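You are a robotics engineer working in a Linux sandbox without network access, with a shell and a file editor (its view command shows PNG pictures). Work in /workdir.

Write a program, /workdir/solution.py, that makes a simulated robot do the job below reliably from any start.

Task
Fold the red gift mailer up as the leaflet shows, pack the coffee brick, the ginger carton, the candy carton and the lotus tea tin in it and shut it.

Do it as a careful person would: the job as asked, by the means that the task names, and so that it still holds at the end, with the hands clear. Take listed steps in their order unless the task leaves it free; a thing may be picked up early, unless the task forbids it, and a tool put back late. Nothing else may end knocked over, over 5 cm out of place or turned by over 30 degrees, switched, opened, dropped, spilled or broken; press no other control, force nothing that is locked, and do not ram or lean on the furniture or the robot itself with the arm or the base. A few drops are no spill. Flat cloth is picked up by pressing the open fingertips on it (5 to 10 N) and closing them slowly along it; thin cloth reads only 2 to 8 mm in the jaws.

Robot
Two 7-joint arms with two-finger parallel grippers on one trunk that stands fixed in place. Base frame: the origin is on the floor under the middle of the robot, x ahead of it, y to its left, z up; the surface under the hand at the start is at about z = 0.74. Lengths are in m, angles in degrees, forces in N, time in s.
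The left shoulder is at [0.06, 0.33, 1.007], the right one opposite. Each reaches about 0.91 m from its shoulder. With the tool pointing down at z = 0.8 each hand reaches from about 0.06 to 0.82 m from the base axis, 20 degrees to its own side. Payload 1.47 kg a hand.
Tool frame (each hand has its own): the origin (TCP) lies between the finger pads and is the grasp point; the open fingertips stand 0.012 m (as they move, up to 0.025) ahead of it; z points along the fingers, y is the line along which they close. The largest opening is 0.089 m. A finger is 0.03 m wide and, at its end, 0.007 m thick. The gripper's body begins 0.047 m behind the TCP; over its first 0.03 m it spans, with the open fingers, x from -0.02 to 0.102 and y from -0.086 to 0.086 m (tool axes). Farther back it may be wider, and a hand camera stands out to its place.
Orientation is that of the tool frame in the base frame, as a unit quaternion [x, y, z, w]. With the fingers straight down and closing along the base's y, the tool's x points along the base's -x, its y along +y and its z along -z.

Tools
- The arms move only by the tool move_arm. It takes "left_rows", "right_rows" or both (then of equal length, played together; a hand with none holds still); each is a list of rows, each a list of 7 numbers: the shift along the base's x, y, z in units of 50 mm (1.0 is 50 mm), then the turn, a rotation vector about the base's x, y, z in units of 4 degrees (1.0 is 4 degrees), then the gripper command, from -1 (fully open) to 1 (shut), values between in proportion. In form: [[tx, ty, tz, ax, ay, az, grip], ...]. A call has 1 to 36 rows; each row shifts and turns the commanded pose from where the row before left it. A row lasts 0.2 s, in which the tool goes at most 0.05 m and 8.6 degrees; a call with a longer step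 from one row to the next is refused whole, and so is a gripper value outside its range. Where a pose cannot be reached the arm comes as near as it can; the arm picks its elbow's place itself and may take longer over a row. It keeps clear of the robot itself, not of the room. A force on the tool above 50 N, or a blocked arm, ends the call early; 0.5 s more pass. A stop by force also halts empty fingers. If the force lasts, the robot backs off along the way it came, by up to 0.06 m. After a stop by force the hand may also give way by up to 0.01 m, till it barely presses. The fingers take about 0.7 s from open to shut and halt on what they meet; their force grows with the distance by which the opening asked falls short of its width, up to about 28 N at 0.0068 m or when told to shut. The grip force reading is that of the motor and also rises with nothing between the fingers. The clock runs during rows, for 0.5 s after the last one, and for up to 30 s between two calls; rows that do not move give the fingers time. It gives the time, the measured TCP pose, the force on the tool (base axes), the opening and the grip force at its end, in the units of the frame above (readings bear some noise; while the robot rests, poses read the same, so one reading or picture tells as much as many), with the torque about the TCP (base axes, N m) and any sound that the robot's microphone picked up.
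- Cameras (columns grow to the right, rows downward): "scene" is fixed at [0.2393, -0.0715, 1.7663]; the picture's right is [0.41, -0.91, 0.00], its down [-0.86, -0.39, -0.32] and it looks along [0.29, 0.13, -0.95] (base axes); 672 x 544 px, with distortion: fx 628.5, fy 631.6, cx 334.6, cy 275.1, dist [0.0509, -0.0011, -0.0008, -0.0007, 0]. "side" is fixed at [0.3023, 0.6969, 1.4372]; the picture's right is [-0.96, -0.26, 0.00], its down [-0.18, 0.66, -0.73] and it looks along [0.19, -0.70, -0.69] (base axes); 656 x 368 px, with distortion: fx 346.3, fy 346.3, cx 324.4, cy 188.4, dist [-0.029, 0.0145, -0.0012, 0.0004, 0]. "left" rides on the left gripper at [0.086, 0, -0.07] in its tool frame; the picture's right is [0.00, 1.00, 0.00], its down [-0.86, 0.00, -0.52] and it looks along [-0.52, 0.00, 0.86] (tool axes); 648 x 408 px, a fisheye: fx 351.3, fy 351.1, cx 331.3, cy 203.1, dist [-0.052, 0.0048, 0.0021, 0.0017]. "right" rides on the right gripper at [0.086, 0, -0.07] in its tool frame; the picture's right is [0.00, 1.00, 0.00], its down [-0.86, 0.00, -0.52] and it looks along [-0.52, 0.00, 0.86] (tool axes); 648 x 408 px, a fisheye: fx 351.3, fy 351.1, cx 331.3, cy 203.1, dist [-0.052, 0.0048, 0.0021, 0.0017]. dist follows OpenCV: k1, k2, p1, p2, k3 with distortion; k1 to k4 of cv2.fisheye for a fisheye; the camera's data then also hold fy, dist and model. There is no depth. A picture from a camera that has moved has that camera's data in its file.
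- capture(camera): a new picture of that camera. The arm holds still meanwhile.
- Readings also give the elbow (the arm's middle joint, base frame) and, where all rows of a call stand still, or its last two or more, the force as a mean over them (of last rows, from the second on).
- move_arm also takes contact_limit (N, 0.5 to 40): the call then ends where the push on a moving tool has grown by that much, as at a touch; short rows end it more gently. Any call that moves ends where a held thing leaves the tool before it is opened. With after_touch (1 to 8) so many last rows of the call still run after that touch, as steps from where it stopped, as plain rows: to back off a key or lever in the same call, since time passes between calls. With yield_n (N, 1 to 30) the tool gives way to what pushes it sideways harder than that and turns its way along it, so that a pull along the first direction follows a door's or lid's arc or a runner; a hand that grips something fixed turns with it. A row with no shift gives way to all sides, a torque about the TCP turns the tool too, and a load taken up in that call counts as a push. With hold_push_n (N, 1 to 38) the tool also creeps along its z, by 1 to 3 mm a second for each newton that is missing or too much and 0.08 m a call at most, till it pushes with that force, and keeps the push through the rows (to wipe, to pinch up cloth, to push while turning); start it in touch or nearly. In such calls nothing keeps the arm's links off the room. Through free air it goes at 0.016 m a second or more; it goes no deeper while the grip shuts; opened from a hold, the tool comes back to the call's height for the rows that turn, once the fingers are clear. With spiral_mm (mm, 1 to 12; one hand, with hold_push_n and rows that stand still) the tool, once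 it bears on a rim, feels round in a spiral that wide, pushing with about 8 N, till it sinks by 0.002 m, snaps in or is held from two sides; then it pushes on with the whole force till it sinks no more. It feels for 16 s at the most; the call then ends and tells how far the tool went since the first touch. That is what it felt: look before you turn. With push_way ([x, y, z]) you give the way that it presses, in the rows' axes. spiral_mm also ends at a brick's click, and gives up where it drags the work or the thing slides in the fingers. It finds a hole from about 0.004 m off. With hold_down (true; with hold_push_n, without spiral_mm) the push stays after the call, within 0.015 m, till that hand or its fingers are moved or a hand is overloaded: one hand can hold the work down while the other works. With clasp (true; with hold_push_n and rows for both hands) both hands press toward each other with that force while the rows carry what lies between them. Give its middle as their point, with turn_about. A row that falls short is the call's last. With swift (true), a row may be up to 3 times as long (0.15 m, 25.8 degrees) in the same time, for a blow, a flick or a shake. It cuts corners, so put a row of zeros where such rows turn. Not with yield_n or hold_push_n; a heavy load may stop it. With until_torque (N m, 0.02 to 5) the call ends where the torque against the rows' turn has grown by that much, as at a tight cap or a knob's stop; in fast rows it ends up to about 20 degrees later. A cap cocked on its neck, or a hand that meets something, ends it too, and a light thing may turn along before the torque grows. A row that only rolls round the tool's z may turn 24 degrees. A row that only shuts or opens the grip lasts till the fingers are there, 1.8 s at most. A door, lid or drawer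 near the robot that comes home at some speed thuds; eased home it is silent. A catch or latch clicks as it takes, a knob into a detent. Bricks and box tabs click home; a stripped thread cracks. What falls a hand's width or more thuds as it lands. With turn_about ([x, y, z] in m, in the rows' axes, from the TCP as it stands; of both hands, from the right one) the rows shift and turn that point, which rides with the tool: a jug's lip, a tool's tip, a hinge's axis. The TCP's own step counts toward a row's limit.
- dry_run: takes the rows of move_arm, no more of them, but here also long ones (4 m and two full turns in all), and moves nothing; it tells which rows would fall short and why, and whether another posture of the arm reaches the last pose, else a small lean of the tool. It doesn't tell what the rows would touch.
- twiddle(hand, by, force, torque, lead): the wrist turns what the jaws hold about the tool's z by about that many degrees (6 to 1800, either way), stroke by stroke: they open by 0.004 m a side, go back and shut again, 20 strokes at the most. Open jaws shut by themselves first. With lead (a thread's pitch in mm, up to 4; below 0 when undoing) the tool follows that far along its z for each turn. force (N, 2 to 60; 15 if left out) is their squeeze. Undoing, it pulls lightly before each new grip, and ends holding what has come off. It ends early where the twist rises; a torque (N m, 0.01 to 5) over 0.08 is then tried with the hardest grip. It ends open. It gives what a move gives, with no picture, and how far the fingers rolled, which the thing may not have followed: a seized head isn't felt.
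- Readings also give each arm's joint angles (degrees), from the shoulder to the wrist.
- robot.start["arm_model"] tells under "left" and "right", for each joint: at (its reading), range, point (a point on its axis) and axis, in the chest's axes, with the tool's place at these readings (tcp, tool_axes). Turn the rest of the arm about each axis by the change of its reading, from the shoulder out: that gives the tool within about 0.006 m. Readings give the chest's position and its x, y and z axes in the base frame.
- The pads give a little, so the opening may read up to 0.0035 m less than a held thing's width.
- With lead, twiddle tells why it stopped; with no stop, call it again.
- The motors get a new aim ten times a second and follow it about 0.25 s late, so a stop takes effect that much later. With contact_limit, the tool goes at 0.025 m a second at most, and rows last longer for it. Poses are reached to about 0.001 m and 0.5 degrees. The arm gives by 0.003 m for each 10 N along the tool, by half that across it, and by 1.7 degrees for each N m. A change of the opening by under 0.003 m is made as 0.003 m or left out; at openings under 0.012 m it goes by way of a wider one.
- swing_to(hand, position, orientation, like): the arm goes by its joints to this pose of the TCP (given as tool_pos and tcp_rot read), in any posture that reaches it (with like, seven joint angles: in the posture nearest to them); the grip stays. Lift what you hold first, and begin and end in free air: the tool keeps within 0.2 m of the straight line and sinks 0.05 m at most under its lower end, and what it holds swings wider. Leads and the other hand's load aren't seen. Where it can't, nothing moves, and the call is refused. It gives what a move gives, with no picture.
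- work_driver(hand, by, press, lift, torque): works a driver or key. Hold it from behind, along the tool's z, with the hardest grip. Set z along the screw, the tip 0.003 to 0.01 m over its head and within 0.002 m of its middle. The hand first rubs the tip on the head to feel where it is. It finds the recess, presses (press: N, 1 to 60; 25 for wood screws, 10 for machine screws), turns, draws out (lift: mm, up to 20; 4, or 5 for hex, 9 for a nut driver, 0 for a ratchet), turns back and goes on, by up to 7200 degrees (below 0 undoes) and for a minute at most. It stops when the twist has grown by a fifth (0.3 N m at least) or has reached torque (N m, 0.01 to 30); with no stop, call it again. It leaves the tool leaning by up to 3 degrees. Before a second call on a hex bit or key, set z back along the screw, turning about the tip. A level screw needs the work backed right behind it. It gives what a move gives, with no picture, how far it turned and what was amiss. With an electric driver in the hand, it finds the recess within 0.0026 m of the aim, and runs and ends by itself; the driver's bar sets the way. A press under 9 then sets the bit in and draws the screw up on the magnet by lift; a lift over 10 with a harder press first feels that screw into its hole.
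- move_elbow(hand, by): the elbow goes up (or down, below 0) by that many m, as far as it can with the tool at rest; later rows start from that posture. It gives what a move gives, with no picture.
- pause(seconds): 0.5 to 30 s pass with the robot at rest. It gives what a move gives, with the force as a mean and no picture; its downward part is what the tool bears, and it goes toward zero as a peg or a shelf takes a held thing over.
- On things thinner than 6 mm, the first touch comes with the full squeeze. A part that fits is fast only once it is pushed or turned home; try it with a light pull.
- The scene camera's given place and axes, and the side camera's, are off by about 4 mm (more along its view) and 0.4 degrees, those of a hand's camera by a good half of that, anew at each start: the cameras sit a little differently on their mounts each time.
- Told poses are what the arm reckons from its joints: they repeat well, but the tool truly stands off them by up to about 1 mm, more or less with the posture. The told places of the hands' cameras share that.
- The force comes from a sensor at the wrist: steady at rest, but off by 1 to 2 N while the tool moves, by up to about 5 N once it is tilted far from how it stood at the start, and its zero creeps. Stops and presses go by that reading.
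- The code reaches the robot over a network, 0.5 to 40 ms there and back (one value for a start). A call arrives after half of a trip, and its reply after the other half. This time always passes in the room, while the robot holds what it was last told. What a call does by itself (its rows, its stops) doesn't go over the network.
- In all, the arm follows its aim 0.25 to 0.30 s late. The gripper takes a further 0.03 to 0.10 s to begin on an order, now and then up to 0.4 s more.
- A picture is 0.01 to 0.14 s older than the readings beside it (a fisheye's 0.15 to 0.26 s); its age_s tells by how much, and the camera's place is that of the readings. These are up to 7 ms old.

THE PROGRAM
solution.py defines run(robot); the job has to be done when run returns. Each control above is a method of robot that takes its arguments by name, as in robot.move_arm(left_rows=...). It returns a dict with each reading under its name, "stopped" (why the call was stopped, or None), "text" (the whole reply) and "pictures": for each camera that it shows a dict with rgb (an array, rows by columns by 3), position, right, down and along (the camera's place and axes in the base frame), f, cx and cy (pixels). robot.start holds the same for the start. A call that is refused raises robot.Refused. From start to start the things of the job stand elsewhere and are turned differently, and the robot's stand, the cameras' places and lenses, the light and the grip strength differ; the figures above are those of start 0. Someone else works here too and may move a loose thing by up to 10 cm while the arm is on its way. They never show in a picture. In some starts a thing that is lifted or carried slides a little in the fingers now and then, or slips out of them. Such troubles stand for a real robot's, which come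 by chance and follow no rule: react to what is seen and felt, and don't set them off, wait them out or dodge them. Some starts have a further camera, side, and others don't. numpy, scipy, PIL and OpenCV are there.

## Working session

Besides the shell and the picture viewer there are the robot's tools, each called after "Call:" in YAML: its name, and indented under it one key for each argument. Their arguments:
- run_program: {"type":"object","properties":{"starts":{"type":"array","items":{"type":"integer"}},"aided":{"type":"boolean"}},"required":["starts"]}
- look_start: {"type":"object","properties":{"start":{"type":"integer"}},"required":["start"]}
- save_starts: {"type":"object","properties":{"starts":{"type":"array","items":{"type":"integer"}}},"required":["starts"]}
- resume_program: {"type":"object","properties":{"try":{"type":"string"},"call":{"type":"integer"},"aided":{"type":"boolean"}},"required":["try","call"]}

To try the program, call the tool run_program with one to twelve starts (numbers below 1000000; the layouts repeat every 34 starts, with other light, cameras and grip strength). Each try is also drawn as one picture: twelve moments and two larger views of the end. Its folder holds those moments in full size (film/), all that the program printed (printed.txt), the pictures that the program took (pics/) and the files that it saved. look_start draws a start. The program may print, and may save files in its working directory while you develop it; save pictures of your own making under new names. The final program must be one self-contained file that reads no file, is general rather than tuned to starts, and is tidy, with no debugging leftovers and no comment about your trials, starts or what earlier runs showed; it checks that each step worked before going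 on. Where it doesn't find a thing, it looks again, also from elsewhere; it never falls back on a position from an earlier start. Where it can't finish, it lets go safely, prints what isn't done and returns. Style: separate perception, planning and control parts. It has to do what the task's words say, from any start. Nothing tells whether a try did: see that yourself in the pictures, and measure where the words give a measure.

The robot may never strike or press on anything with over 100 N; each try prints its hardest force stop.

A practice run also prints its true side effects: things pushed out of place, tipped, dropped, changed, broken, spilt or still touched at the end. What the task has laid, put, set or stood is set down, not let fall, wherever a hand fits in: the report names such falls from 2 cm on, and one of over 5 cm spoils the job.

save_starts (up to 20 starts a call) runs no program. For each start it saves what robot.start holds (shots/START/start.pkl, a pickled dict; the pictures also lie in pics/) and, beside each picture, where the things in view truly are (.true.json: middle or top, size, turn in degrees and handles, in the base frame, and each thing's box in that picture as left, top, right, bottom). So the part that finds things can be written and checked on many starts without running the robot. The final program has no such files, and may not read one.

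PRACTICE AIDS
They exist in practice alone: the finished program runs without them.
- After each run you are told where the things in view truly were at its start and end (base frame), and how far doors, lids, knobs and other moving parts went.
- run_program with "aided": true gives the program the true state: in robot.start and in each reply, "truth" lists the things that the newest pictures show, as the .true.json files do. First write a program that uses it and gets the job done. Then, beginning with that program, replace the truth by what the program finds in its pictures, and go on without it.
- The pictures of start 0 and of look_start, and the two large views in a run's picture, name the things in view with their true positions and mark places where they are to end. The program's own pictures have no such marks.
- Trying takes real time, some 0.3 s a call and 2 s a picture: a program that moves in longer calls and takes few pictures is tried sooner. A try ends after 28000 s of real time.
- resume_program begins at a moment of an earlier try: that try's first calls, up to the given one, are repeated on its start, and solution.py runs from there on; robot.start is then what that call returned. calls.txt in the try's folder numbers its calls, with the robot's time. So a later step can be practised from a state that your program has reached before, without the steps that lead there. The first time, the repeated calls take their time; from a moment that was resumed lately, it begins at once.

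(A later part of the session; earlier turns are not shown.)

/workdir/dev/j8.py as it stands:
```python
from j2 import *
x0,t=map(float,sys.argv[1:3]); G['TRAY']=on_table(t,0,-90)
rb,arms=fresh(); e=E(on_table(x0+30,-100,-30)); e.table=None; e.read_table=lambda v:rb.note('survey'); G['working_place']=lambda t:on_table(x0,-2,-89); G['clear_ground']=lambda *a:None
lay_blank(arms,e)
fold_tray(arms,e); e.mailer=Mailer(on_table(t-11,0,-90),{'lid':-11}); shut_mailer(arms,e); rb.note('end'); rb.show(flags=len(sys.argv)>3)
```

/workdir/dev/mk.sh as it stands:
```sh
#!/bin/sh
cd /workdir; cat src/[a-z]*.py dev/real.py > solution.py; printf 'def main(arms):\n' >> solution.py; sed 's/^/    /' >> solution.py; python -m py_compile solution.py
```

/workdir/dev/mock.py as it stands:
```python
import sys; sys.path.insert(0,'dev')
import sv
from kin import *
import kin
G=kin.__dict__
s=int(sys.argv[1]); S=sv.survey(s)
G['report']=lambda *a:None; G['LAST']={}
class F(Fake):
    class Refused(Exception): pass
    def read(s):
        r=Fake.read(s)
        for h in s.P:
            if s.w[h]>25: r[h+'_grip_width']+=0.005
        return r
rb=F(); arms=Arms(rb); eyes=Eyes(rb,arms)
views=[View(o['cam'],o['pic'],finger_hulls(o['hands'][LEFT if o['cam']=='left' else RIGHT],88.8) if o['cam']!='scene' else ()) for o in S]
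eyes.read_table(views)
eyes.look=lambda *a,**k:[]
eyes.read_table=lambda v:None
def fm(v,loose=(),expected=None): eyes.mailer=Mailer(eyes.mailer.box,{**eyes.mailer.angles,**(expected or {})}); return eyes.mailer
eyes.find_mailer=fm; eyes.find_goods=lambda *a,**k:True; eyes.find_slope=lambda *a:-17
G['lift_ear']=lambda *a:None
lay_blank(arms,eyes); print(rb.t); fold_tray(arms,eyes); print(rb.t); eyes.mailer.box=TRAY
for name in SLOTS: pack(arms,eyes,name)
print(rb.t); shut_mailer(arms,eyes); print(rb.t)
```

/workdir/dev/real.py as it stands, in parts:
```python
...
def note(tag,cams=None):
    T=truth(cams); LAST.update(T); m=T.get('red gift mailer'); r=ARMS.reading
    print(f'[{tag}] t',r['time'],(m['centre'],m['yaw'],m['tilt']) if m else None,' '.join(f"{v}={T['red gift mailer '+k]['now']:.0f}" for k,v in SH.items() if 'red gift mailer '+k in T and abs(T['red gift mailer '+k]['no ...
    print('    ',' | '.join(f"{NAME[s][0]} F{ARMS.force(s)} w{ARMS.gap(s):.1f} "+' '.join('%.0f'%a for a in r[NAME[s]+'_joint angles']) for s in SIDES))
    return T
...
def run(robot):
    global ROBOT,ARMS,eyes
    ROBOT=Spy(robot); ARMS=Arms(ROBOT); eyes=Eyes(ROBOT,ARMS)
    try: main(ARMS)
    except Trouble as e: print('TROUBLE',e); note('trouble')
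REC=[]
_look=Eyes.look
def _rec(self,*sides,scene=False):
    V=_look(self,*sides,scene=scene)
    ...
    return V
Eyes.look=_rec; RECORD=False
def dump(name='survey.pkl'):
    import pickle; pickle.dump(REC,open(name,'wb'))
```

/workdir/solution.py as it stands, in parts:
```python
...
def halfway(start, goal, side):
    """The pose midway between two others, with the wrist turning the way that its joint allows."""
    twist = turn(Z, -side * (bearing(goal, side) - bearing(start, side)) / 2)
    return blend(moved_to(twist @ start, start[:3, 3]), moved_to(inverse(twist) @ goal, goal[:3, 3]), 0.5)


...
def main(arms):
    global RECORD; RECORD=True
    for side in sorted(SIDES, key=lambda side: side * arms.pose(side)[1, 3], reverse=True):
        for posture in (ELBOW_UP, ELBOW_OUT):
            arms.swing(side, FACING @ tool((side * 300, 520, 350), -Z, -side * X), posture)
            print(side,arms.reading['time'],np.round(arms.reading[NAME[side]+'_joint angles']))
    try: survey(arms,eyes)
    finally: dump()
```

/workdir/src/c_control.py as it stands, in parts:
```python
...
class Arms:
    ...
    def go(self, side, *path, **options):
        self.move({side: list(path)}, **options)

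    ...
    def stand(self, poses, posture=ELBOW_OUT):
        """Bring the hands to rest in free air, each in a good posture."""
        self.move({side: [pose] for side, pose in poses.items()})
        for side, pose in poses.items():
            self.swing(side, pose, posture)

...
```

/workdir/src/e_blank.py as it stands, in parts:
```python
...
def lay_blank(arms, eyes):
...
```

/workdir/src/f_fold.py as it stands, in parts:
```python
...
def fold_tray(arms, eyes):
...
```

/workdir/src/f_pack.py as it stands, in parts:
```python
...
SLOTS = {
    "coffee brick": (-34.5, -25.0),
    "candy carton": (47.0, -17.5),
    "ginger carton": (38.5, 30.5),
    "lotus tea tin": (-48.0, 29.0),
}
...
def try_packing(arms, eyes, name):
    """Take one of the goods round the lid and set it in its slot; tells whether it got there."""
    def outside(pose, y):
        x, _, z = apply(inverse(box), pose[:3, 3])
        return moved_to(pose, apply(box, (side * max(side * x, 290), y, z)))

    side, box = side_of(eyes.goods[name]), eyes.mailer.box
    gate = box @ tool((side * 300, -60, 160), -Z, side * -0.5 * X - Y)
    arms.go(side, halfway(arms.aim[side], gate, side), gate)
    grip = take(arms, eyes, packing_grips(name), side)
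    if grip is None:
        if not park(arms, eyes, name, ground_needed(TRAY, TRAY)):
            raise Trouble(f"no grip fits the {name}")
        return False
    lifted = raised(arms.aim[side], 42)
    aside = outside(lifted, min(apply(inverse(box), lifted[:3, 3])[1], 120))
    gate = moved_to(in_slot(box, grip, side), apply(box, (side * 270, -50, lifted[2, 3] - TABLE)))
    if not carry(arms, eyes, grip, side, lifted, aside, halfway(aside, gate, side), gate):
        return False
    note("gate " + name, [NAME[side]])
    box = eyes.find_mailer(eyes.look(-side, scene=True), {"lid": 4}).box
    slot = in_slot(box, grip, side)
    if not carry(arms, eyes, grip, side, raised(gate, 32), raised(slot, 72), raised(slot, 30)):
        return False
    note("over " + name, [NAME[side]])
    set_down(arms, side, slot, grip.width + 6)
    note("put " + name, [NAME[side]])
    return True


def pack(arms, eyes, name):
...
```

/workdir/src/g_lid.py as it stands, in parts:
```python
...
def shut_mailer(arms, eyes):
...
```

```bash
cd /workdir && df -h . | tail -1 && python - <<'EOF'
import re
p='src/f_pack.py'; s=open(p).read()
s=s.replace("""    arms.go(side, halfway(arms.aim[side], gate, side), gate)
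    grip = take""","""    arms.go(side, halfway(arms.aim[side], gate, side))
    arms.stand({side: gate})
    grip = take""")
open(p,'w').write(s)
p='dev/real.py'; s=open(p).read()
s=s.replace("""    except Trouble as e: print('TROUBLE',e); note('trouble')
""","""    except Trouble as e: print('TROUBLE',e); note('trouble')
    finally:
        if RECORD: dump()
""").replace("RECORD=False","RECORD=True")
open(p,'w').write(s)
EOF
sh dev/mk.sh <<'EOF'
lay_blank(arms,eyes)
fold_tray(arms,eyes)
for name in SLOTS: pack(arms,eyes,name)
shut_mailer(arms,eyes)
note('end',['side','scene'])
EOF
timeout 500 python dev/mock.py 3 | tail -5; python dev/j8.py 500 500 f | tail -20
```

```text
/dev/vda        252G  2.9G   79G   4% /
set down at [4.97379915e-14 2.27373675e-13 6.00000000e+00] [0 0 0]
set down at [1.24747014e+00 2.84217094e-14 5.86888560e+00] [0 0 0]
set down at [ 1.24747014e+00 -4.26325641e-14  5.86888560e+00] [0 0 0]
480.29999999998944
572.9999999999964
wall up        r   -71..-43     74..89     72..77    89..142   -66..-21     40..90 -130..-125 s103 LOW 94
under          r   -98..-86    81..113    80..110   125..131   -73..-41     68..80  -153..-58 s131 LIMIT2
over           r   -93..-42    76..113     81..99   117..134   -77..-73     68..87 -147..-104 s131 LIMIT2
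under          l   -97..-43    70..109     78..96   117..133   -75..-65     64..83 -155..-106 s132 LIMIT2
over           l   -92..-42    71..108     80..98   118..134   -74..-70     64..83 -148..-105 s132 LIMIT2
lid half       l  -134..-15     33..85    65..148   140..174  -154..-70    21..117   -17..150 s 48 LIMIT4
```

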